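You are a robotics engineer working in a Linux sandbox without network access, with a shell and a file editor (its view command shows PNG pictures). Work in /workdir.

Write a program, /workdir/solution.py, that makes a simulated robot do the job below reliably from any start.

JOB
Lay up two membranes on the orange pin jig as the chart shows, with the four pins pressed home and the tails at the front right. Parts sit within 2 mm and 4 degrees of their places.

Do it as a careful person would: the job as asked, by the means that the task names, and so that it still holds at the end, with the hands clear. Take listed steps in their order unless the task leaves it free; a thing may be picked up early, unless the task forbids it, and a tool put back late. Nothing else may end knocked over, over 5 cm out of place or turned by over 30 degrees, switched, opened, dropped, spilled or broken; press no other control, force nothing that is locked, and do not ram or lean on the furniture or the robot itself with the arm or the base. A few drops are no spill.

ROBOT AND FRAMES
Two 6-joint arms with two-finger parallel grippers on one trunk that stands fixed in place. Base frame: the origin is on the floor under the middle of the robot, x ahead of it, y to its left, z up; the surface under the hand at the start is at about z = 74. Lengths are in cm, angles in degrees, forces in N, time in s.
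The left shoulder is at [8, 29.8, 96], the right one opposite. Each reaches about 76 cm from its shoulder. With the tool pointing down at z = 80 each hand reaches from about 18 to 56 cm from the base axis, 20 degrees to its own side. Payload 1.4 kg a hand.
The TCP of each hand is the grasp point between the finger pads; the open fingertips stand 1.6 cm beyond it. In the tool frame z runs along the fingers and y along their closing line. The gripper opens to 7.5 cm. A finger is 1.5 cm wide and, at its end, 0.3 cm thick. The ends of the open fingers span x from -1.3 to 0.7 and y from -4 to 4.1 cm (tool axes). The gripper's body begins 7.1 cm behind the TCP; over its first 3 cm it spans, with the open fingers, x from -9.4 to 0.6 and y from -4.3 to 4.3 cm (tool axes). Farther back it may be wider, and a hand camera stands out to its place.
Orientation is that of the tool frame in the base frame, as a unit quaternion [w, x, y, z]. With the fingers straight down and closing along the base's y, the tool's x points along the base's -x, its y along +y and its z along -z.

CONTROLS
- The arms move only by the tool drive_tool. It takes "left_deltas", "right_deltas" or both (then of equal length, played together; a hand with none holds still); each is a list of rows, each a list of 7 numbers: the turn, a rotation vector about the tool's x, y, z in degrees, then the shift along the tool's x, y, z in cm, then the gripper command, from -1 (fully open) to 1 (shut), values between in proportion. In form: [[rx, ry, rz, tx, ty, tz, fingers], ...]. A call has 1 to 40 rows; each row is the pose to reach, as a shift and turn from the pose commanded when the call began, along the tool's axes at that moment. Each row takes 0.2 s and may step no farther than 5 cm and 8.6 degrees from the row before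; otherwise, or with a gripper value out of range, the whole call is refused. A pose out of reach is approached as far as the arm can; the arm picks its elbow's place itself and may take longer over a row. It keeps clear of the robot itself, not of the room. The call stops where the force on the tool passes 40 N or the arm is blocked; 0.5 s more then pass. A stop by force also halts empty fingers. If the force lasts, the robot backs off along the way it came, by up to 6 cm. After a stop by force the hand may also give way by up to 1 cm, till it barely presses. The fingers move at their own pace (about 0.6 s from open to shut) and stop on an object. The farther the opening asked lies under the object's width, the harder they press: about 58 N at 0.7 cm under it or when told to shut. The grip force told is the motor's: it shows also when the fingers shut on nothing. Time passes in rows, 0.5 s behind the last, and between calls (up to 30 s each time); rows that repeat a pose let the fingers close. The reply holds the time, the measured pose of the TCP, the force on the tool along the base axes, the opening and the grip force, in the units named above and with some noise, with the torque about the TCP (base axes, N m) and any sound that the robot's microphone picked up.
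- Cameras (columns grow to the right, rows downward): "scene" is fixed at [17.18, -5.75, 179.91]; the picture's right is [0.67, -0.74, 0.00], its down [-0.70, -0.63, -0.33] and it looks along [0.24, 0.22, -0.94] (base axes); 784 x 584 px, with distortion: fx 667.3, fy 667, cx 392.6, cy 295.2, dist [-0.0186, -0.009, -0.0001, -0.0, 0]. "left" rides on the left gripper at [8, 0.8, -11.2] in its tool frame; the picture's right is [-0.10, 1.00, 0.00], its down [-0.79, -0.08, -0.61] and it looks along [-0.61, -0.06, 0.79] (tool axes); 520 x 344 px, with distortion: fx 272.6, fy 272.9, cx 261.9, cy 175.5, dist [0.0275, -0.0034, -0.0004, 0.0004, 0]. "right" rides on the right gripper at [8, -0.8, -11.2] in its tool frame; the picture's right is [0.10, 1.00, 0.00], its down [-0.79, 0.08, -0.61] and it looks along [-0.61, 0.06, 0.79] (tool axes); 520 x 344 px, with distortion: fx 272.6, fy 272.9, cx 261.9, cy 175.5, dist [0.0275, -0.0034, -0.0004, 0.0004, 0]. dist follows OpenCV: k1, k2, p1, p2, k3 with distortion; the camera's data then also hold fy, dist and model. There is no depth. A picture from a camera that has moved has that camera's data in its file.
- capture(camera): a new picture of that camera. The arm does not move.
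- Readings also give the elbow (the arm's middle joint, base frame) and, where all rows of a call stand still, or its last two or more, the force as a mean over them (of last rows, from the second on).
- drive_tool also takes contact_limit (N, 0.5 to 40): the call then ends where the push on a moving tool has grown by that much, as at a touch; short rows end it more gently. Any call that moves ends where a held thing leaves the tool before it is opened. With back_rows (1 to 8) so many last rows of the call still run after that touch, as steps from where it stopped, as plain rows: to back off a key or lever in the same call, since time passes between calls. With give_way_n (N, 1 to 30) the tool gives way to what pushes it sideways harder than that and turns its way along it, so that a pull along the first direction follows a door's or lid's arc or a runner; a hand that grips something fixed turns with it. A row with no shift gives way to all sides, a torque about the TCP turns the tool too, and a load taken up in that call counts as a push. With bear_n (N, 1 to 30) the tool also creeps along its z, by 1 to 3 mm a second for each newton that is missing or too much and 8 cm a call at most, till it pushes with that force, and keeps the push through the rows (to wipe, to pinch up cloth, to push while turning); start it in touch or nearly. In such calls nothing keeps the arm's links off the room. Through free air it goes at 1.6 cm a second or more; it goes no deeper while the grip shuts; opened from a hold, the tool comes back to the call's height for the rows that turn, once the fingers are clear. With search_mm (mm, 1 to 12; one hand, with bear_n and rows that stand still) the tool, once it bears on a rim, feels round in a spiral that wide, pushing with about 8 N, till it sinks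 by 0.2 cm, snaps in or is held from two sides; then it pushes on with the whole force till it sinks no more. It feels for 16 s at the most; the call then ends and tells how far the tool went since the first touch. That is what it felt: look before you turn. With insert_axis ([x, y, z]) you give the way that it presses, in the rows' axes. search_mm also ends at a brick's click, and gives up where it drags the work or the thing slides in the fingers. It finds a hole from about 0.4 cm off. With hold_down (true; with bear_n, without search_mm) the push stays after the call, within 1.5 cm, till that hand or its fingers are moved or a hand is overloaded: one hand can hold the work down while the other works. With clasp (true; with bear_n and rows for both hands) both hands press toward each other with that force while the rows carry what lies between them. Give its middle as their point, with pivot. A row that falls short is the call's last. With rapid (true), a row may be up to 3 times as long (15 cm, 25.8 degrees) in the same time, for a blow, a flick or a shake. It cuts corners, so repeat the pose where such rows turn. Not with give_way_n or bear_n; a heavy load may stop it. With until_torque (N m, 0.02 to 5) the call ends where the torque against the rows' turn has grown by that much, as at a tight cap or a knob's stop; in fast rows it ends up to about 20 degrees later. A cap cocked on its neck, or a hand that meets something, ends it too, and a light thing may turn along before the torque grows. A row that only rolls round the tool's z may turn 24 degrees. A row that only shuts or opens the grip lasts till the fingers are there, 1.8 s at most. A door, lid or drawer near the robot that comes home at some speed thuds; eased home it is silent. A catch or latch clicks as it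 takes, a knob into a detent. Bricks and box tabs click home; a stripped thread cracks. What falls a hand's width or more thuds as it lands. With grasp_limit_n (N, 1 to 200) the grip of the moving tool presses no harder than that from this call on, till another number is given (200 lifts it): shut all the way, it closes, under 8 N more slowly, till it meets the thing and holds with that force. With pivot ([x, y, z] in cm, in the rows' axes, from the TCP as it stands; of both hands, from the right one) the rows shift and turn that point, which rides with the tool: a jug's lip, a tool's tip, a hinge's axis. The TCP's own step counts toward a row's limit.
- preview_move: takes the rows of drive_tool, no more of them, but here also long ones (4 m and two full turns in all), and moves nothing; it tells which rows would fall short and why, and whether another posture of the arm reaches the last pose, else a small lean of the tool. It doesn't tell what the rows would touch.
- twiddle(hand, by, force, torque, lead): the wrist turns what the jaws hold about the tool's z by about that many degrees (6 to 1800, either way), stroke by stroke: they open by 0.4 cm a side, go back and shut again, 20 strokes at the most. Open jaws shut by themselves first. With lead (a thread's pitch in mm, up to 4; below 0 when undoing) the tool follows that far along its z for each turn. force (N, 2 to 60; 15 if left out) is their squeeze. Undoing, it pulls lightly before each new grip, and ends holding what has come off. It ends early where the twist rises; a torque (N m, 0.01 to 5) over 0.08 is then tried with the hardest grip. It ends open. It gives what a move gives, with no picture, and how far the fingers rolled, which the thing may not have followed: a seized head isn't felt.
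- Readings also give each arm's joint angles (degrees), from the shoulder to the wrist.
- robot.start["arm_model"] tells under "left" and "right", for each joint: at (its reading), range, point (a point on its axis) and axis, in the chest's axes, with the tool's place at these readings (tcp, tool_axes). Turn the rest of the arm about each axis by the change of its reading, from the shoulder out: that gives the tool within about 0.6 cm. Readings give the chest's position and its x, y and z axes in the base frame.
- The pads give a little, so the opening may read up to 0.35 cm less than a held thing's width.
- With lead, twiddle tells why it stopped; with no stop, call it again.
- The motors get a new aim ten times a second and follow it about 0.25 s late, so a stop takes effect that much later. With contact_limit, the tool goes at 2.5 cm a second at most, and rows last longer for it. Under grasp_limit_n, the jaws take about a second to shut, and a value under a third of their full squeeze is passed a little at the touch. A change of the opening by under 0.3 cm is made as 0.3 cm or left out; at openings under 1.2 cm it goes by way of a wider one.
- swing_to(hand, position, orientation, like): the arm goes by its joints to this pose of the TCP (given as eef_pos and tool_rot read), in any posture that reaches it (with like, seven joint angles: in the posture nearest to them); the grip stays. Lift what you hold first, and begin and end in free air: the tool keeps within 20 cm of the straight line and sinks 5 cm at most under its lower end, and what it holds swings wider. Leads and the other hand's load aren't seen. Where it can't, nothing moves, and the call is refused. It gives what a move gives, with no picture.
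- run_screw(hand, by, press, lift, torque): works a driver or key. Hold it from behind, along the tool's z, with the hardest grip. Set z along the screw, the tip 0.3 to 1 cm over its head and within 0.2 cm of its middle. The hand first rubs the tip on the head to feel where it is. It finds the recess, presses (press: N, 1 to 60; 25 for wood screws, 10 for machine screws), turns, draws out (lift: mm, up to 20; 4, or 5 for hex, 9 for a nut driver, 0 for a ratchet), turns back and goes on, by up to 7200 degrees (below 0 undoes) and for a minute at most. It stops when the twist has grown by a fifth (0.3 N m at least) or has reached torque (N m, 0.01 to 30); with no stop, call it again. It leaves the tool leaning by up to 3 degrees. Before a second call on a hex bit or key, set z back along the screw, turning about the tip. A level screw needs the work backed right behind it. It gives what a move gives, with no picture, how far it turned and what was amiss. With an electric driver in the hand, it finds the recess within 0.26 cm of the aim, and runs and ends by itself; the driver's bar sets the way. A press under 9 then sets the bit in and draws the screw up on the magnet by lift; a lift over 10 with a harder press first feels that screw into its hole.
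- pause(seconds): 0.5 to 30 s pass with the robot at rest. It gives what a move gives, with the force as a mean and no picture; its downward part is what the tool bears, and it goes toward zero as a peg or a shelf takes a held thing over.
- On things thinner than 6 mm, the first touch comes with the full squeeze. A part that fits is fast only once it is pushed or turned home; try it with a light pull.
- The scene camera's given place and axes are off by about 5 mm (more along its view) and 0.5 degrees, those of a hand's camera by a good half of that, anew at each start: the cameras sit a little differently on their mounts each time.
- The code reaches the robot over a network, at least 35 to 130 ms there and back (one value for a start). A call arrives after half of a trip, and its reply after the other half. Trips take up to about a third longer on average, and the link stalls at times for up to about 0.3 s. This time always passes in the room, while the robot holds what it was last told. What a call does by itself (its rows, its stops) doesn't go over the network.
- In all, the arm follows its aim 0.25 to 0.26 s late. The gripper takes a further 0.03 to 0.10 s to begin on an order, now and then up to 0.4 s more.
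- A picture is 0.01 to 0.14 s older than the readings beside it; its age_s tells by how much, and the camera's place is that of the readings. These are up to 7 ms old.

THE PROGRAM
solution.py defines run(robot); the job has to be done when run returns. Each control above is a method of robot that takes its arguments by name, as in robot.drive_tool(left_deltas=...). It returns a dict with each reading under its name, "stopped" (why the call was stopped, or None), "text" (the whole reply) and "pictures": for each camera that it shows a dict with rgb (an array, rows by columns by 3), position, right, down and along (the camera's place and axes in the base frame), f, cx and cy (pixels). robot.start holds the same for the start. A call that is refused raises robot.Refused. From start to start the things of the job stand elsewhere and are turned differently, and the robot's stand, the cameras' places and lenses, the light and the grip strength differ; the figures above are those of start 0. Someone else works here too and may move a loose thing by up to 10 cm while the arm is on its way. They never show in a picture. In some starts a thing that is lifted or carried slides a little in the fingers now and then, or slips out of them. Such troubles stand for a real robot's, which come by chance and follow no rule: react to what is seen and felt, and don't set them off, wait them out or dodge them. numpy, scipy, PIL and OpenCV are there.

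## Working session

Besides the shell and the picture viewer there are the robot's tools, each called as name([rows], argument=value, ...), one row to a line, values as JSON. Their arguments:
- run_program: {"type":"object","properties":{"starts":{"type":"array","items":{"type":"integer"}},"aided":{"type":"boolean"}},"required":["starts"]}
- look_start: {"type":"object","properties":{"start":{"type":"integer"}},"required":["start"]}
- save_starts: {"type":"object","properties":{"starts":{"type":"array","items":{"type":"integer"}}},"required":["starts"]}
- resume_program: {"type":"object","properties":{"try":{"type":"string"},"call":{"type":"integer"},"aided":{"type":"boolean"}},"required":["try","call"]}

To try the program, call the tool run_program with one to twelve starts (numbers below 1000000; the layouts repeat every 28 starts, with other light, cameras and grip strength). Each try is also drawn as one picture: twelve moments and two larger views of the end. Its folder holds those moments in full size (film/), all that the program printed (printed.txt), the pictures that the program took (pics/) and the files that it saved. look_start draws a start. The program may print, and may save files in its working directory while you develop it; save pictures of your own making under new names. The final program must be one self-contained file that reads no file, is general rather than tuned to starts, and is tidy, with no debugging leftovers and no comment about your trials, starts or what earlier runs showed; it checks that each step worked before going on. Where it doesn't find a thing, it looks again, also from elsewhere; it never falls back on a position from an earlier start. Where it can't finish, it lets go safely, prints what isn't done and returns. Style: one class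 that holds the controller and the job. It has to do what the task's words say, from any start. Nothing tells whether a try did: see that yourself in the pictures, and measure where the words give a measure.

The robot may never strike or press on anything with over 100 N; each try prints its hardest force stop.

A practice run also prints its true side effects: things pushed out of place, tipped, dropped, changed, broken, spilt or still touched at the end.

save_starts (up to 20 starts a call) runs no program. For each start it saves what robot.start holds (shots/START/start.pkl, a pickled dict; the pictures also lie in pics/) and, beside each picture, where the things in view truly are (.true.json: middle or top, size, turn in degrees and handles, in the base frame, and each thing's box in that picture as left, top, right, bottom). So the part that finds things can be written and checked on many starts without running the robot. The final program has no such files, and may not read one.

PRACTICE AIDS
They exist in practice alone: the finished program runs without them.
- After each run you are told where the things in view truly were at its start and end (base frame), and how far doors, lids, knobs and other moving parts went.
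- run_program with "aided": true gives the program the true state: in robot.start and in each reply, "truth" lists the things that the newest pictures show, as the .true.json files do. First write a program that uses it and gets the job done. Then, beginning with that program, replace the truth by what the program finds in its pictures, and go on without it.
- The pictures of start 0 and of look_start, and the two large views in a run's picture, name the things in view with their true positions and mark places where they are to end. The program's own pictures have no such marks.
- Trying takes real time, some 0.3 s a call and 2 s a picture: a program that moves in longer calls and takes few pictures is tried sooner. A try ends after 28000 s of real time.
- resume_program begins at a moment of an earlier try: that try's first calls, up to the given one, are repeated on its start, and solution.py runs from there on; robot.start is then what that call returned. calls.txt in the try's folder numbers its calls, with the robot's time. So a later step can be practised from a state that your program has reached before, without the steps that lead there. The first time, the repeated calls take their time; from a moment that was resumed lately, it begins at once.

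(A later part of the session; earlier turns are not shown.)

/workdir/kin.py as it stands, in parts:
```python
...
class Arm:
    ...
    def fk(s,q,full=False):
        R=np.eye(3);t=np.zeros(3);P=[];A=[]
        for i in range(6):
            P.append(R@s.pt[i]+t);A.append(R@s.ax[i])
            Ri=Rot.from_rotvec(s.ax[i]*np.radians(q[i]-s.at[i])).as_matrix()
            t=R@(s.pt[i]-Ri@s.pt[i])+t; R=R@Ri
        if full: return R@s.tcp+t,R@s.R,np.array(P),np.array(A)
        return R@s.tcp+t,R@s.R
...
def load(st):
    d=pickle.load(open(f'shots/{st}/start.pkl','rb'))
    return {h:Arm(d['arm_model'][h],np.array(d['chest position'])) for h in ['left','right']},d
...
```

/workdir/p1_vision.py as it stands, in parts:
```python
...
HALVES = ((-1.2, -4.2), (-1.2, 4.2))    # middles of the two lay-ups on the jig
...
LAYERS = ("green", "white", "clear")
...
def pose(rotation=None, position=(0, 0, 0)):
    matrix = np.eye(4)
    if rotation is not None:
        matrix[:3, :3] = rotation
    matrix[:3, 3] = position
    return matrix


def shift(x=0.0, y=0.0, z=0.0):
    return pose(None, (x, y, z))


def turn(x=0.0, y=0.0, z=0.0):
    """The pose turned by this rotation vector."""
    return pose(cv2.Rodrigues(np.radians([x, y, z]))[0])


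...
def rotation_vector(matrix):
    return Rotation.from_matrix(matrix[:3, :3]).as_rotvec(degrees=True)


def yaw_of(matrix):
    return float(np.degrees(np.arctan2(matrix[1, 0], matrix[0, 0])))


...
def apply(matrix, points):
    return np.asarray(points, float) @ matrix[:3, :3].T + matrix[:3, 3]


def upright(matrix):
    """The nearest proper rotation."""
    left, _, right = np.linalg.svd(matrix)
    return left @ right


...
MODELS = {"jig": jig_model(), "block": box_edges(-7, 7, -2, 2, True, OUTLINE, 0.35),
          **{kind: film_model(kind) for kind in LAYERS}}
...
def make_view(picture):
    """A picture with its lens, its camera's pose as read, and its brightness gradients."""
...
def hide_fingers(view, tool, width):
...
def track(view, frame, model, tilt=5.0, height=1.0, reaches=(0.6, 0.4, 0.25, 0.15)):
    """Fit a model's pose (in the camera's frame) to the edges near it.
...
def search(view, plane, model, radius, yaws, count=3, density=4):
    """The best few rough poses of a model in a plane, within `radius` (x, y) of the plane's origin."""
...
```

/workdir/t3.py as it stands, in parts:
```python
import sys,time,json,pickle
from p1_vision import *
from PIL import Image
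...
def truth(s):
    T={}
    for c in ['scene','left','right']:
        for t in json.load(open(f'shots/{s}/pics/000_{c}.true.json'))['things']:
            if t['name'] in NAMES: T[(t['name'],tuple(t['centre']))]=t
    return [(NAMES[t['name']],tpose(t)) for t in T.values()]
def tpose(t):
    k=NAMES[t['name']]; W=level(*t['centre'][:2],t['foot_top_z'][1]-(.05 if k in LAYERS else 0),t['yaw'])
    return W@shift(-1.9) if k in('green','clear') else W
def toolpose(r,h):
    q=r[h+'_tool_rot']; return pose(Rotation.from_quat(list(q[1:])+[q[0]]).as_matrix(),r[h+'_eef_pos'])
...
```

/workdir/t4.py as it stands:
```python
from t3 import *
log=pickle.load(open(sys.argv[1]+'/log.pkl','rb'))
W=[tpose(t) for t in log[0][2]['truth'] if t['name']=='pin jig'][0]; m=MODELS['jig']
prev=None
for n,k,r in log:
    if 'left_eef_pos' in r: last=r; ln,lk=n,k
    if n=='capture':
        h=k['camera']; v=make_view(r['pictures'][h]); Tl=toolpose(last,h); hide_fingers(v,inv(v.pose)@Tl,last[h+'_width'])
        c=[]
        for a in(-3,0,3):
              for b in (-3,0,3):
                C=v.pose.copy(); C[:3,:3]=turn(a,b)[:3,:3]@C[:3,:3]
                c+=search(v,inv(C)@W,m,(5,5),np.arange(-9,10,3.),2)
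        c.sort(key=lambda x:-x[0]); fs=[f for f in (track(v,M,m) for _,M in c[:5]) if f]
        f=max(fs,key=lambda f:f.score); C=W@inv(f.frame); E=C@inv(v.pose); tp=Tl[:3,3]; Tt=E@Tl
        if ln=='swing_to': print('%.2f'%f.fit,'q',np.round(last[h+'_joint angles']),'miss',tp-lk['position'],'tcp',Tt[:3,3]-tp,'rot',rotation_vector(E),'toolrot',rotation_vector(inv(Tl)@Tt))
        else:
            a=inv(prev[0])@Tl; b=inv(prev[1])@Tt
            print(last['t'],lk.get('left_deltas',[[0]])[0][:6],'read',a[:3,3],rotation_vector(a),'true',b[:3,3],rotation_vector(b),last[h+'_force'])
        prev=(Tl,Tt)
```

```bash
cd /workdir; python3 t4.py $(ls -d runs/* | tail -1)
```

```text
1.00 q [27. 47.  0. 71. 62. 90. 27.] miss [ 0.06 -0.05  0.16] tcp [-0.49  1.01  0.84] rot [2.24 5.04 3.73] toolrot [-2.22  5.03 -3.75]
1.00 q [ 35.  24.   0. 113.  23. 104.  33.] miss [-0.13  0.06 -0.08] tcp [-0.73  1.43 -0.39] rot [1.27 4.98 3.42] toolrot [-2.55  4.99 -2.58]
1.00 q [ 30.  47.   0.  70.  62.  90. -14.] miss [ 0.03 -0.01  0.1 ] tcp [-0.51  1.57  0.87] rot [2.57 4.58 3.75] toolrot [ 1.36  5.08 -3.73]
0.95 q [ 33.  44.   0.  75.  61.  90. -57.] miss [-0.08  0.05 -0.07] tcp [-0.19  2.28  0.65] rot [2.71 4.61 4.06] toolrot [ 4.62  2.7  -4.05]
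0.97 q [ 19.  33.   0.  98.  41.  67. -69.] miss [ 0.04  0.12 -0.09] tcp [-0.52  1.96  0.  ] rot [1.77 6.98 3.54] toolrot [ 4.88  1.79 -6.12]
0.94 q [ 30.  61.   0.  46.  79.  84. -61.] miss [ 1.46 -0.88 -0.4 ] tcp [-0.7   2.26  0.38] rot [3.67 5.68 3.68] toolrot [ 5.55  3.03 -4.39]
1.00 q [ 27.  26.   0. 108.  27.  84. -18.] miss [0.22 0.04 0.02] tcp [0.12 1.24 0.56] rot [0.67 4.43 3.49] toolrot [ 1.35  3.63 -4.15]
1.00 q [25. 43.  0. 78. 59. 90. 65.] miss [-0.09 -0.12  0.08] tcp [-0.3   0.63  0.64] rot [1.8  5.09 3.64] toolrot [-4.62  2.73 -3.68]
1.00 q [ 25.  38.   0.  86.  56.  90. 105.] miss [-0.04 -0.01 -0.02] tcp [0.13 0.63 0.24] rot [2.   5.51 3.63] toolrot [-5.77 -0.97 -3.64]
1.00 q [14. 38.  0. 94. 48. 71. 94.] miss [ 0.   -0.   -0.15] tcp [0.38 0.54 0.42] rot [1.23 7.04 3.63] toolrot [-5.53  0.01 -5.8 ]
1.00 q [27. 47.  0. 71. 62. 90. 28.] miss [ 0.03 -0.13  0.06] tcp [-0.52  1.    0.84] rot [2.26 4.99 3.79] toolrot [-2.31  4.96 -3.79]
1.00 q [25. 59.  0. 54. 67. 90. 26.] miss [-0.04 -0.11  0.  ] tcp [-0.9   0.95  0.63] rot [2.32 5.58 3.69] toolrot [-2.37  5.55 -3.71]
17.6 [0, 0, 0, 0.1, 0, 0] read [0.12 0.01 0.06] [-0.12  0.11 -0.  ] true [-0.09 -0.04 -0.11] [ 0.07 -0.3  -0.04] [4.8, -2.7, -0.6]
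18.5 [0, 0, 0, 0.1, 0, 0] read [0.22 0.08 0.15] [-0.23  0.34  0.11] true [0.18 0.09 0.19] [-0.26  0.46  0.1 ] [8.2, -4.6, -1.9]
19.4 [0, 0, 0, 0.1, 0, 0] read [ 0.03 -0.08 -0.06] [0.11 0.   0.  ] true [-0.   -0.02 -0.04] [ 0.11  0.02 -0.04] [7.6, -3.5, -1.0]
20.5 [0, 0, 0, 0.3, 0, 0] read [0.39 0.1  0.04] [-0.11 -0.    0.11] true [0.36 0.18 0.04] [-0.1  -0.09  0.02] [8.6, -4.0, -1.4]
21.4 [0, 0, 0, -0.1, 0, 0] read [-0.26 -0.05 -0.24] [ 0.35 -0.46 -0.11] true [-0.25 -0.13 -0.28] [ 0.41 -0.55 -0.04] [-5.2, 2.7, 0.5]
22.3 [0, 0, 0, -0.1, 0, 0] read [-0.17 -0.02 -0.07] [ 0.   -0.23  0.  ] true [-0.14 -0.05 -0.12] [ 0.04 -0.19  0.02] [-7.7, 3.7, -0.2]
23.2 [0, 0, 0, -0.1, 0, 0] read [-0.13 -0.06 -0.01] [ 0.11  0.   -0.  ] true [-0.11 -0.06 -0.02] [ 0.1  -0.12  0.03] [-9.7, 3.9, -0.3]
24.2 [0, 0, 0, -0.3, 0, 0] read [-0.26  0.06  0.04] [ 0.  0. -0.] true [-0.2  -0.06  0.04] [-0.05  0.14  0.07] [-8.8, 3.4, 0.4]
25.1 [0, 0, 0, 0, 0.1, 0] read [-0.01  0.08 -0.04] [-0.11 -0.   -0.11] true [-0.03  0.09 -0.04] [-0.11 -0.02 -0.1 ] [-8.8, 3.1, -0.2]
26.0 [0, 0, 0, 0, 0.1, 0] read [-0.04  0.18  0.02] [-0. -0. -0.] true [-0.01  0.16  0.02] [ 0.05 -0.    0.  ] [1.2, -1.6, 0.5]
27.0 [0, 0, 0, 0, 0.1, 0] read [0.   0.   0.01] [-0. -0. -0.] true [0.   0.01 0.  ] [ 0.02 -0.03 -0.01] [1.0, -0.5, 1.1]
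27.9 [0, 0, 0, 0, 0.3, 0] read [0.09 0.19 0.12] [-0.12  0.34 -0.11] true [0.07 0.17 0.18] [-0.15  0.4  -0.09] [7.2, -3.8, 0.0]
28.8 [0, 0, 0, 0, -0.1, 0] read [-0.1  -0.04 -0.07] [ 0.12 -0.11  0.34] true [-0.13  0.01 -0.14] [ 0.14 -0.24  0.27] [-7.2, 3.7, -0.4]
29.7 [0, 0, 0, 0, -0.1, 0] read [-0.   -0.   -0.01] [ 0.   -0.11  0.  ] true [-0.01  0.   -0.01] [-0.01 -0.08  0.  ] [-6.9, 2.3, -0.2]
30.7 [0, 0, 0, 0, -0.1, 0] read [ 0.09 -0.06  0.01] [0.   0.11 0.11] true [0.04 0.01 0.04] [-0.05  0.19  0.  ] [-4.3, 3.0, 0.6]
31.6 [0, 0, 0, 0, -0.3, 0] read [-0.07 -0.22  0.  ] [ 0.   -0.11  0.23] true [-0.1  -0.09 -0.02] [ 0.09 -0.2   0.11] [-6.2, 3.8, 0.2]
32.5 [0, 0, 0, 0, 0, 0.1] read [-0.02 -0.1   0.03] [-0. -0. -0.] true [-0.01 -0.09  0.03] [-0.02 -0.04 -0.01] [-8.1, 4.7, -0.4]
33.4 [0, 0, 0, 0, 0, 0.1] read [ 0.04 -0.04  0.18] [0.   0.11 0.11] true [ 0.03 -0.04  0.17] [-0.08  0.23  0.1 ] [-1.7, 0.9, 0.8]
34.3 [0, 0, 0, 0, 0, 0.1] read [-0.02  0.05  0.08] [-0.11  0.11 -0.  ] true [-0.    0.03  0.07] [-0.1   0.15  0.05] [0.7, -0.1, 1.9]
35.3 [0, 0, 0, 0, 0, 0.3] read [ 0.01 -0.03  0.27] [ 0. -0. -0.] true [-0.02 -0.03  0.27] [-0.   -0.08 -0.02] [1.0, 0.1, 2.1]
36.2 [0, 0, 0, 0, 0, -0.1] read [ 0.01  0.03 -0.02] [ 0. -0. -0.] true [-0.    0.03 -0.  ] [-0.   -0.01  0.02] [-5.1, 2.6, 0.4]
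37.1 [0, 0, 0, 0, 0, -0.1] read [ 0.    0.01 -0.03] [ 0. -0. -0.] true [ 0.02 -0.01  0.  ] [-0.01  0.02  0.04] [-4.8, 3.0, 0.0]
38.0 [0, 0, 0, 0, 0, -0.1] read [0.08 0.02 0.01] [ 0.    0.11 -0.  ] true [0.05 0.01 0.06] [-0.02  0.14 -0.01] [6.3, -2.8, -0.5]
39.0 [0, 0, 0, 0, 0, -0.3] read [-0.09 -0.01 -0.31] [-0.   -0.11 -0.11] true [-0.05 -0.01 -0.33] [ 0.01 -0.03 -0.11] [-3.6, 1.2, -0.8]
39.9 [1, 0, 0, 0, 0, 0] read [0.13 0.16 0.01] [ 0.46  0.11 -0.23] true [0.22 0.03 0.04] [ 0.31  0.06 -0.  ] [9.5, -5.0, -0.9]
40.8 [1, 0, 0, 0, 0, 0] read [-0.04 -0.05 -0.04] [ 0.92 -0.   -0.23] true [ 0.   -0.05  0.  ] [ 0.95  0.18 -0.21] [8.1, -4.7, -1.3]
41.7 [-1, 0, 0, 0, 0, 0] read [-0.11 -0.18 -0.25] [-0.23 -0.34  0.23] true [-0.26 -0.06 -0.43] [ 0.03 -0.59  0.  ] [2.5, -1.5, 0.6]
42.7 [-1, 0, 0, 0, 0, 0] read [0.03 0.09 0.09] [-0.92  0.23 -0.  ] true [0.08 0.18 0.13] [-0.97  0.28 -0.09] [-10.1, 5.4, 0.5]
43.6 [0, 1, 0, 0, 0, 0] read [-0.1   0.01 -0.03] [-0.    0.57 -0.  ] true [-0.11 -0.05 -0.05] [-0.13  0.45  0.04] [-8.3, 4.3, 0.1]
44.5 [0, 1, 0, 0, 0, 0] read [ 0.03 -0.   -0.1 ] [-0.46  1.03 -0.01] true [ 0.04  0.01 -0.12] [-0.51  1.    0.05] [-9.7, 4.3, -0.5]
45.5 [0, -1, 0, 0, 0, 0] read [0.19 0.13 0.38] [-0.11 -0.11 -0.  ] true [0.18 0.13 0.45] [-0.11  0.06  0.  ] [9.4, -4.2, -1.0]
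46.4 [0, -1, 0, 0, 0, 0] read [ 0.08 -0.04 -0.06] [ 0.46 -1.03  0.  ] true [0.06 0.01 0.01] [ 0.51 -0.93 -0.1 ] [9.0, -3.8, -1.3]
47.3 [0, 0, 1, 0, 0, 0] read [-0.09 -0.09 -0.06] [-0.12 -0.34  0.8 ] true [-0.09 -0.1  -0.11] [-0.04 -0.46  0.77] [-4.4, 2.3, -0.9]
48.2 [0, 0, 1, 0, 0, 0] read [-0.2  -0.09 -0.21] [ 0.23 -0.34  0.69] true [-0.18 -0.07 -0.26] [ 0.24 -0.43  0.71] [-7.8, 4.4, 0.8]
49.2 [0, 0, -1, 0, 0, 0] read [ 0.03  0.01 -0.01] [-0.11  0.12 -0.11] true [ 0.04  0.   -0.  ] [-0.15  0.09 -0.07] [-1.8, 0.8, 1.1]
50.1 [0, 0, -1, 0, 0, 0] read [0.06 0.06 0.04] [ 0.    0.23 -1.03] true [0.09 0.01 0.05] [-0.01  0.19 -0.92] [-7.5, 3.6, -1.1]
52.8 [0] read [-0.02 -0.01 -0.01] [-0.   -0.11  0.  ] true [-0.02 -0.02 -0.01] [-0.01 -0.08 -0.01] [-5.4, 2.7, -1.3]
```

```bash
cd /workdir; cat > t5.py <<'E'
from t3 import *
from kin import Arm
from scipy.optimize import least_squares
log=pickle.load(open(sys.argv[1]+'/log.pkl','rb')); st=log[0][2]
W=[tpose(t) for t in st['truth'] if t['name']=='pin jig'][0]; m=MODELS['jig']
A=Arm(st['arm_model']['left'],np.array(st['chest position']))
D=[]
for n,k,r in log[:28]:
    if 'left_eef_pos' in r: last=r; ln,lk=n,k
    if n=='capture':
        h=k['camera']; v=make_view(r['pictures'][h]); Tl=toolpose(last,h); hide_fingers(v,inv(v.pose)@Tl,last[h+'_width'])
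        c=[]
        for a in(-3,0,3):
              for b in (-3,0,3,6):
                C=v.pose.copy(); C[:3,:3]=turn(a,b)[:3,:3]@C[:3,:3]
                c+=search(v,inv(C)@W,m,(5,5),np.arange(-9,10,3.),2)
        c.sort(key=lambda x:-x[0]); fs=[f for f in (track(v,M,m,tilt=20,height=5) for _,M in c[:5]) if f]
        f=max(fs,key=lambda f:f.score); C=W@inv(f.frame)
        q=np.array(last[h+'_joint angles'])[[0,1,3,4,5,6]]; p,R=A.fk(q)
        print('fk',p-Tl[:3,3],rotation_vector(inv(Tl)@pose(R)),'mount',(inv(Tl)@v.pose)[:3,3],rotation_vector(inv(Tl)@v.pose))
        D.append((q,Tl,inv(Tl)@v.pose,C))
def res(x):
    o=[]
    for q,Tl,Mo,C in D:
        p,R,P,Ax=A.fk(q,True); 
        dq=x[:6].copy()
        for j in (1,2,3): dq[j]+=x[11+j]*np.cross(p-P[j],[0,0,-1])@Ax[j]/30
        p1,R1=A.fk(q+dq); E=pose(R1,p1)@inv(pose(R,p))
        Tt=E@Tl; Tm=C@inv(Mo@shift(*x[6:9])@turn(*x[9:12]))
        o.append(np.r_[(Tm[:3,3]-Tt[:3,3])/.1,rotation_vector(Tm@inv(Tt))/.3])
    return np.r_[np.ravel(o),x[:6]/3,x[6:9]/.2,x[9:12]/.3,x[12:]/sg]
for sg in(.001,1):
    r=least_squares(res,np.zeros(15)); print(r.x); print(r.fun[:-15].reshape(-1,6)*[.1,.1,.1,.3,.3,.3])
E
python3 t5.py runs/007_start3
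```

```text
fk [ 0.01  0.02 -0.03] [ 0.01  0.07 -0.14] mount [  7.94   0.79 -11.12] [-28.53 -31.19  91.78]
fk [ 0.01 -0.05 -0.  ] [ 0.03 -0.03 -0.05] mount [  7.96   0.82 -11.14] [-28.5  -31.24  91.77]
fk [ 0.03 -0.05 -0.03] [-0.16 -0.04  0.08] mount [  7.95   0.78 -11.12] [-28.52 -31.12  91.89]
fk [ 0.01 -0.01  0.  ] [-0.04 -0.02 -0.14] mount [  7.95   0.75 -11.07] [-28.45 -31.24  91.75]
fk [-0.01 -0.02 -0.05] [-0.01 -0.03 -0.03] mount [  8.02   0.73 -11.03] [-28.55 -31.44  91.67]
fk [ 0.01 -0.04 -0.02] [-0.03  0.03  0.01] mount [  7.99   0.74 -11.1 ] [-28.33 -31.28  91.76]
fk [ 0.    0.02 -0.02] [0.08 0.04 0.05] mount [  7.98   0.83 -11.16] [-28.3  -31.3   91.88]
fk [0.03 0.04 0.  ] [-0.01 -0.    0.02] mount [  7.88   0.74 -11.12] [-28.75 -31.26  91.93]
fk [-0.03 -0.02 -0.04] [-0.05 -0.02 -0.  ] mount [  7.93   0.82 -11.08] [-28.6  -31.46  91.76]
fk [-0.03 -0.02 -0.05] [ 0.02 -0.06 -0.09] mount [  7.91   0.8  -11.12] [-28.56 -31.47  91.61]
fk [ 0.02 -0.04  0.  ] [0.04 0.03 0.04] mount [  7.92   0.79 -11.12] [-28.44 -31.22  91.85]
fk [-0.07 -0.03 -0.06] [-0.1   0.07  0.16] mount [  7.93   0.79 -11.15] [-28.67 -31.44  91.85]
fk [ 0.   -0.03 -0.04] [-0.03  0.04  0.06] mount [  7.93   0.8  -11.11] [-28.52 -31.29  91.92]
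[-1.62  3.82 -5.84  7.41 -0.35  2.19 -0.05  0.04 -0.83  0.1   0.01 -0.01 -0.    0.    0.  ]
[[ 0.19 -0.1   0.12  0.06 -0.01 -0.11]
 [-0.4   0.7  -0.47 -0.69  0.29 -0.1 ]
 [ 0.21  0.02  0.13  0.07 -0.29 -0.09]
 [ 0.15  0.43  0.03 -0.03 -0.09  0.23]
 [-0.35  0.15 -0.17  0.19  0.89 -0.05]
 [ 0.06  0.06 -0.17  0.84  0.79 -0.15]
 [ 0.53 -0.12  0.34 -0.99 -1.12 -0.1 ]
 [ 0.02 -0.14  0.05 -0.16 -0.02 -0.19]
 [-0.04 -0.04 -0.13  0.06  0.48 -0.2 ]
 [-0.1  -0.23 -0.11  0.2   1.   -0.07]
 [ 0.17 -0.1   0.12  0.07 -0.05 -0.05]
 [ 0.13 -0.38  0.09  0.29  0.48 -0.14]
 [ 0.36 -0.42  0.24  0.14  0.05 -0.1 ]]
[-1.64  3.08 -7.84  7.91 -0.33  2.17 -0.05 -0.09 -0.71  0.12 -0.02 -0.02  0.55  2.05  0.8 ]
[[ 0.12 -0.06  0.06  0.15  0.14 -0.1 ]
 [-0.34  0.61 -0.39 -0.89 -0.03 -0.09]
 [ 0.13  0.04  0.07  0.16 -0.14 -0.09]
 [ 0.09  0.42 -0.   -0.03 -0.04  0.24]
 [-0.29  0.16 -0.14  0.09  0.68 -0.03]
 [ 0.04  0.04 -0.19  0.88  0.89 -0.14]
 [ 0.6  -0.15  0.4  -1.14 -1.42 -0.09]
 [-0.   -0.11  0.04 -0.14 -0.02 -0.19]
 [ 0.02 -0.06 -0.06 -0.03  0.28 -0.2 ]
 [-0.12 -0.15 -0.12  0.19  0.94 -0.08]
 [ 0.1  -0.06  0.07  0.16  0.09 -0.04]
 [ 0.1  -0.37  0.09  0.34  0.55 -0.14]
 [ 0.32 -0.4   0.24  0.2   0.13 -0.1 ]]
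```

```bash
cd /workdir; grep -o '"lay-up chart[^}]*' shots/16/pics/000_scene.true.json; cat > p2_arm.py <<'E'


# ---------------------------------------------------------------- the arms

DOWN = turn(y=180)      # fingers straight down, the camera toward -x


def arm_geometry(model, chest):
    """Link lengths and joint ranges of one arm, from its model."""
    used = [0, 1, 3, 4, 5, 6]
    base, shoulder, elbow, wrist, _, roll = np.array(model["point"], float)[used]
    axes, reading = np.array(model["axis"], float)[used], np.array(model["at"], float)[used]
    tool = pose(upright(np.array(model["tool_axes"], float).T), model["tcp"])
    centre = roll + axes[5] * ((wrist - roll) @ axes[4] - 0) * 0
    side = np.array(model["point"], float)[5]
    centre = roll + axes[5] * ((side - roll) @ axes[5])
    upper, fore = elbow - shoulder, wrist - elbow
    bend = np.degrees(np.arccos(upper @ fore / norm(upper) / norm(fore)))
    return SimpleNamespace(
        base=np.r_[base[:2], shoulder[2]] + chest, sign=np.sign(axes[0][2]), shoulder=norm((shoulder - base)[:2]),
        upper=norm(upper), fore=norm(fore), kink=reading[2] - bend, drop=norm(centre - wrist),
        centre=apply(inv(tool), centre), ranges=np.array(model["range"], float)[used])


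def joints_for(arm, tool):
    """Joint angles for a tool pose, and the slack (degrees) to the nearest limit or full stretch."""
    centre = apply(tool, arm.centre) - arm.base
    heading = np.degrees(np.arctan2(centre[1], centre[0]))
    local = turn(z=-heading) @ tool
    pitch = np.arctan2(local[0, 2], -local[2, 2])
    sideways = np.degrees(np.arcsin(np.clip(local[1, 2], -1, 1)))
    roll = yaw_of(inv(turn(y=-np.degrees(pitch)) @ turn(x=sideways) @ DOWN) @ local)
    out = norm(centre[:2]) - arm.shoulder - arm.drop * np.sin(pitch)
    up = centre[2] + arm.drop * np.cos(pitch)
    cosine = (out ** 2 + up ** 2 - arm.upper ** 2 - arm.fore ** 2) / (2 * arm.upper * arm.fore)
    bend = np.arccos(np.clip(cosine, -1, 1))
    lean = np.degrees(np.arctan2(out, up) - np.arctan2(arm.fore * np.sin(bend), arm.upper + arm.fore * np.cos(bend)))
    elbow = np.degrees(bend) + arm.kink
    angles = np.array([arm.sign * heading, lean, elbow, 180 - lean - elbow - np.degrees(pitch),
                       90 - arm.sign * sideways, arm.sign * roll])
    stretch = np.degrees(bend) - 15 - 200 * max(cosine - 1, 0)
    return angles, min(stretch, (angles - arm.ranges[:, 0]).min(), (arm.ranges[:, 1] - angles).min())


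def grip_pose(x, z, heading, pitch=0.0, roll=0.0):
    """A tool pose whose fingertips stand at (x, 0, z) of a part.

    The camera looks along `heading`; a positive `pitch` points the fingers that way too, and
    `roll` leans the tool about the part's x."""
    return shift(x, 0, z) @ turn(x=roll) @ turn(z=heading) @ turn(y=-pitch) @ DOWN @ shift(z=-1.6)
E
sed -i '/centre = roll + axes\[5\] \* ((wrist - roll)/d' p2_arm.py
cat p1_vision.py p2_arm.py > core.py; sed -i 's/from p1_vision/from core/' t3.py
cat > t6.py <<'E'
from t3 import *
log=pickle.load(open('runs/007_start3/log.pkl','rb')); st=log[0][2]
A={h:arm_geometry(st['arm_model'][h],np.array(st['chest position'])) for h in('left','right')}
print(A)
for n,k,r in log[:16]+pickle.load(open('runs/006_start8/log.pkl','rb'))[20:30]:
    if n=='swing_to':
        h=k['hand']; print(h,joints_for(A[h],toolpose(r,h)),r[h+'_joint angles'])
E
python3 t6.py
```

```text
"lay-up chart", "centre": [60.8, 15.3, 87.3], "size": [42.0, 19.3, 26.5], "yaw": -90.0, "tilt": 0, "foot_top_z": [74.0, 100.5], "box": [66, -5, 398, 255]
{'left': namespace(base=array([ 6.  , 29.99, 96.  ]), sign=np.float64(-1.0), shoulder=np.float64(1.9944924166313593), upper=np.float64(26.399136349509618), fore=np.float64(25.219058269491345), kink=np.float64(13.787071651536422), drop=np.float64(7.400634267757076), centre=array([ -4.4 ,   0.  , -16.63]), ranges=array([[-148.,  173.],
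       [ -88.,  118.],
       [   2.,  175.],
       [ -88.,   88.],
       [   2.,  178.],
       [-118.,  118.]])), 'right': namespace(base=array([  6.  , -30.01,  96.  ]), sign=np.float64(1.0), shoulder=np.float64(1.9991248085099642), upper=np.float64(26.401638206747702), fore=np.float64(25.225233398325575), kink=np.float64(13.742328787085597), drop=np.float64(7.39018073914502), centre=array([ -4.4 ,   0.  , -16.64]), ranges=array([[-148.,  173.],
       [ -88.,  118.],
       [   2.,  175.],
       [ -88.,   88.],
       [   2.,  178.],
       [-118.,  118.]]))}
right (array([-23.21,  -3.38, 103.4 ,  80.14,  90.2 , -23.44]), np.float64(7.861501158100154)) [-23.2, -3.4, 0.0, 103.4, 80.1, 90.2, -23.4]
left (array([27.26, 46.76, 70.65, 62.34, 89.75, 26.92]), np.float64(25.659424775470967)) [27.2, 46.8, 0.0, 70.6, 62.4, 89.7, 27.0]
left (array([ 35.26,  23.7 , 113.13,  22.82, 103.9 ,  32.52]), np.float64(61.8746527087216)) [35.3, 23.7, 0.0, 113.1, 22.8, 103.9, 32.6]
left (array([ 30.31,  47.25,  69.87,  62.56,  90.16, -14.21]), np.float64(25.443785543803898)) [30.4, 47.3, 0.0, 69.8, 62.5, 90.3, -14.2]
left (array([ 32.81,  44.41,  75.42,  60.62,  90.1 , -57.03]), np.float64(27.38475506273066)) [32.8, 44.4, 0.0, 75.4, 60.6, 90.1, -56.9]
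left (array([ 19.29,  32.69,  98.02,  40.82,  66.93, -68.65]), np.float64(47.179361473131536)) [19.3, 32.7, 0.0, 98.1, 40.7, 66.9, -68.6]
left (array([ 29.46,  61.16,  45.77,  79.09,  83.97, -61.43]), np.float64(8.90771436988858)) [29.5, 61.2, 0.0, 45.7, 79.1, 84.0, -61.4]
left (array([ 26.95,  25.77, 108.04,  27.22,  84.48, -17.39]), np.float64(60.77584059923306)) [26.9, 25.8, 0.0, 108.0, 27.3, 84.4, -17.5]
right (array([  5.6 ,  35.97,  89.69,  54.  ,  89.88, -81.08]), np.float64(34.00206695426692)) [5.6, 36.0, 0.0, 89.8, 54.0, 89.8, -81.1]
right (array([-4.32, 35.49, 90.87, 53.81, 90.01, 88.2 ]), np.float64(29.801557555655506)) [-4.4, 35.5, 0.0, 90.8, 53.9, 90.0, 88.2]
right (array([ -26.38,   25.37,  112.2 ,   53.77,   56.92, -109.55]), np.float64(8.451329980978883)) [-26.5, 25.5, 0.0, 112.1, 53.8, 56.8, -109.7]
right (array([  9.23, -14.59, 160.16,   0.22,  95.12,   7.3 ]), np.float64(14.844926815902852)) [9.2, -14.7, 0.0, 160.2, 0.2, 95.0, 7.2]
right (array([-27.73,  13.21, 108.31,  58.42,  90.36, -27.5 ]), np.float64(29.581212317307227)) [-27.7, 13.2, 0.0, 108.3, 58.4, 90.3, -27.6]
```

```bash
cd /workdir; cat > t7.py <<'E'
from t3 import *
st=pickle.load(open('shots/0/start.pkl','rb'))
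A={h:arm_geometry(st['arm_model'][h],np.array(st['chest position'])) for h in('left','right')}
def slack(h,T): return min(joints_for(A[h],T)[1],joints_for(A[h],shift(z=3)@T)[1])
C=sorted([(abs(p)/10*(1 if p>0 else .8)+abs(r)/4+abs(x)/4,x,hd,p,r) for x in(-5,-3,0,3,5) for hd in(0,180) for p in(-30,-20,-10,0,10,20,30,40) for r in(0,5,10,15,20)])
def plan(h,F,D):
    for c,x,hd,p,r in C:
        if slack(h,D@grip_pose(x,1,hd,p,r))>4:
            for r0 in (0,5,10):
                if slack(h,F@grip_pose(x,-.6,hd,p,r0))>4: return f'{h[0]}:x{x} h{hd} p{p} r{r0}/{r}'
    return h[0]+':--'
for s in range(28):
    T=truth(s); J=[W for k,W in T if k=='jig'][0]; B=[W for k,W in T if k=='block'][0]
    hs=sorted([J@shift(*h) for h in HALVES],key=lambda W:W[0,3])
    L=max([W for k,W in T if k in LAYERS and W[1,3]>J[1,3]],key=lambda W:W[0,3]); R=max([W for k,W in T if k in LAYERS and W[1,3]<J[1,3]],key=lambda W:W[0,3])
    print(s,J[:2,3],'| L>far',plan('left',L,hs[1]),'| L>near',plan('left',L,hs[0]),'| R>near',plan('right',R,hs[0]),'| R>far',plan('right',R,hs[1]),'| R>blk',plan('right',R,B),'blk>near',plan('left',B,hs[0]))
E
python3 t7.py
```

```text
0 [48.5 19. ] | L>far l:x0 h180 p0 r10/0 | L>near l:x0 h180 p0 r10/0 | R>near r:x3 h180 p40 r5/0 | R>far r:x5 h180 p40 r5/15 | R>blk r:x3 h180 p20 r5/0 blk>near l:x0 h0 p0 r0/0
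1 [53.5 -1. ] | L>far l:x0 h180 p-20 r0/5 | L>near l:x-3 h0 p10 r0/0 | R>near r:x3 h180 p10 r5/0 | R>far r:x0 h0 p-20 r5/5 | R>blk r:x0 h180 p0 r5/0 blk>near l:x-3 h0 p10 r0/0
2 [52.9  2.2] | L>far l:x3 h180 p30 r0/0 | L>near l:x5 h180 p0 r0/0 | R>near r:x0 h180 p0 r0/0 | R>far r:-- | R>blk r:x0 h180 p0 r0/0 blk>near l:--
3 [43.5  9. ] | L>far l:x0 h0 p0 r0/0 | L>near l:x0 h0 p0 r0/0 | R>near r:x5 h180 p0 r0/0 | R>far r:x0 h180 p30 r0/0 | R>blk r:x0 h180 p0 r0/0 blk>near l:x0 h0 p0 r0/0
4 [38.5 19. ] | L>far l:x0 h180 p0 r0/0 | L>near l:x0 h180 p0 r0/0 | R>near r:x3 h180 p20 r0/0 | R>far r:x0 h180 p40 r0/0 | R>blk r:x0 h180 p0 r5/0 blk>near l:x0 h0 p0 r0/0
5 [43.5  9. ] | L>far l:x0 h0 p0 r0/0 | L>near l:x0 h0 p0 r0/0 | R>near r:x5 h180 p0 r5/0 | R>far r:x0 h180 p30 r0/0 | R>blk r:x0 h180 p0 r10/0 blk>near l:x0 h0 p0 r0/0
6 [43.5 14. ] | L>far l:x0 h0 p0 r0/0 | L>near l:x0 h0 p0 r0/0 | R>near r:x3 h180 p20 r0/0 | R>far r:x0 h180 p40 r0/0 | R>blk r:x0 h180 p0 r0/0 blk>near l:x0 h0 p0 r0/0
7 [48.5  9. ] | L>far l:x0 h180 p0 r0/0 | L>near l:x0 h180 p0 r0/0 | R>near r:x5 h180 p10 r0/0 | R>far r:x3 h180 p40 r0/0 | R>blk r:x3 h180 p0 r0/0 blk>near l:x0 h0 p0 r0/0
8 [43.5 -1. ] | L>far l:x-3 h0 p0 r0/0 | L>near l:x0 h0 p0 r0/0 | R>near r:x0 h180 p0 r0/0 | R>far r:x0 h180 p10 r0/0 | R>blk r:x0 h180 p0 r0/0 blk>near l:x0 h0 p0 r0/0
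9 [51.5 10.2] | L>far l:x-3 h180 p0 r5/0 | L>near l:x0 h0 p0 r0/0 | R>near r:x5 h0 p-10 r0/0 | R>far r:x3 h0 p-10 r0/20 | R>blk r:x0 h180 p0 r5/0 blk>near l:x0 h0 p0 r0/0
10 [43.5 14. ] | L>far l:x0 h180 p0 r0/0 | L>near l:x0 h180 p0 r0/0 | R>near r:x3 h180 p20 r0/0 | R>far r:x0 h180 p40 r0/0 | R>blk r:x0 h180 p10 r0/0 blk>near l:x0 h0 p0 r0/0
11 [43.5 14. ] | L>far l:x0 h0 p0 r0/0 | L>near l:x0 h0 p0 r0/0 | R>near r:x3 h180 p20 r0/0 | R>far r:x0 h180 p40 r0/0 | R>blk r:x0 h180 p10 r0/0 blk>near l:x0 h0 p0 r0/0
12 [48.5  4. ] | L>far l:x0 h180 p0 r0/0 | L>near l:x0 h0 p0 r0/0 | R>near r:x0 h180 p10 r0/0 | R>far r:x5 h0 p-30 r0/0 | R>blk r:x0 h180 p0 r0/0 blk>near l:x0 h0 p0 r0/0
13 [48.5  4. ] | L>far l:x0 h180 p0 r0/0 | L>near l:x0 h0 p0 r0/0 | R>near r:x0 h180 p10 r0/0 | R>far r:x5 h0 p-30 r10/0 | R>blk r:x0 h180 p0 r0/0 blk>near l:x0 h0 p0 r0/0
14 [43.5 19. ] | L>far l:x0 h180 p0 r0/0 | L>near l:x0 h180 p0 r0/0 | R>near r:x3 h180 p30 r0/0 | R>far r:x5 h180 p40 r0/0 | R>blk r:x3 h180 p20 r0/0 blk>near l:x0 h0 p0 r0/0
15 [48.5  4. ] | L>far l:-- | L>near l:-- | R>near r:x0 h180 p10 r0/0 | R>far r:x3 h180 p30 r10/0 | R>blk r:x0 h180 p0 r0/0 blk>near l:x0 h0 p0 r0/0
16 [38.5  9. ] | L>far l:x0 h0 p0 r0/0 | L>near l:x0 h0 p0 r0/0 | R>near r:x3 h180 p0 r0/0 | R>far r:x0 h180 p20 r0/0 | R>blk r:x0 h180 p0 r0/0 blk>near l:x0 h0 p0 r0/0
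17 [48.5  4. ] | L>far l:x0 h180 p0 r0/0 | L>near l:x0 h0 p0 r0/0 | R>near r:x0 h180 p10 r0/0 | R>far r:x5 h0 p-30 r0/0 | R>blk r:x0 h180 p0 r0/0 blk>near l:x0 h0 p0 r0/0
18 [43.5 14. ] | L>far l:x0 h0 p0 r0/0 | L>near l:x0 h0 p0 r0/0 | R>near r:x3 h180 p20 r0/0 | R>far r:x0 h180 p40 r0/0 | R>blk r:x3 h180 p0 r0/0 blk>near l:x0 h0 p0 r0/0
19 [48.5  9. ] | L>far l:x0 h180 p0 r10/0 | L>near l:x0 h0 p0 r5/0 | R>near r:x5 h180 p10 r5/0 | R>far r:x3 h180 p40 r5/0 | R>blk r:x0 h180 p10 r5/0 blk>near l:x0 h0 p0 r0/0
20 [46.9  6. ] | L>far l:x-3 h0 p0 r0/0 | L>near l:x0 h0 p0 r0/0 | R>near r:x3 h0 p0 r0/0 | R>far r:x0 h0 p-20 r0/5 | R>blk r:x0 h180 p0 r0/0 blk>near l:x0 h0 p0 r0/0
21 [53.5 19. ] | L>far l:-- | L>near l:-- | R>near r:-- | R>far r:-- | R>blk r:-- blk>near l:x0 h0 p0 r0/0
22 [48.5  4. ] | L>far l:x0 h180 p0 r10/0 | L>near l:x0 h0 p0 r0/0 | R>near r:x0 h180 p10 r0/0 | R>far r:x5 h0 p-30 r0/0 | R>blk r:x0 h180 p0 r0/0 blk>near l:x0 h0 p0 r0/0
23 [48.5 19. ] | L>far l:x3 h180 p0 r5/0 | L>near l:x3 h180 p0 r5/0 | R>near r:x3 h180 p40 r5/0 | R>far r:x5 h180 p40 r5/15 | R>blk r:x3 h180 p0 r5/0 blk>near l:x0 h0 p0 r0/0
24 [45.8  7. ] | L>far l:x0 h0 p0 r0/0 | L>near l:x0 h0 p0 r0/0 | R>near r:x5 h180 p0 r0/0 | R>far r:x3 h180 p30 r0/0 | R>blk r:x0 h180 p0 r0/0 blk>near l:x0 h0 p0 r0/0
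25 [47.1  5. ] | L>far l:x5 h0 p0 r0/0 | L>near l:x0 h180 p0 r0/0 | R>near r:x-3 h0 p0 r0/0 | R>far r:x-5 h180 p-10 r0/0 | R>blk r:x0 h180 p0 r0/0 blk>near l:x5 h0 p-10 r5/0
26 [38.5  9. ] | L>far l:x0 h0 p0 r0/0 | L>near l:x0 h0 p0 r0/0 | R>near r:x3 h180 p0 r0/0 | R>far r:x0 h180 p20 r0/0 | R>blk r:x0 h180 p0 r0/0 blk>near l:x0 h0 p0 r0/0
27 [48.5 14. ] | L>far l:x0 h180 p0 r5/0 | L>near l:x0 h180 p0 r5/0 | R>near r:x3 h180 p30 r10/0 | R>far r:x5 h180 p40 r10/5 | R>blk r:x0 h180 p0 r10/0 blk>near l:x0 h0 p0 r0/0
```

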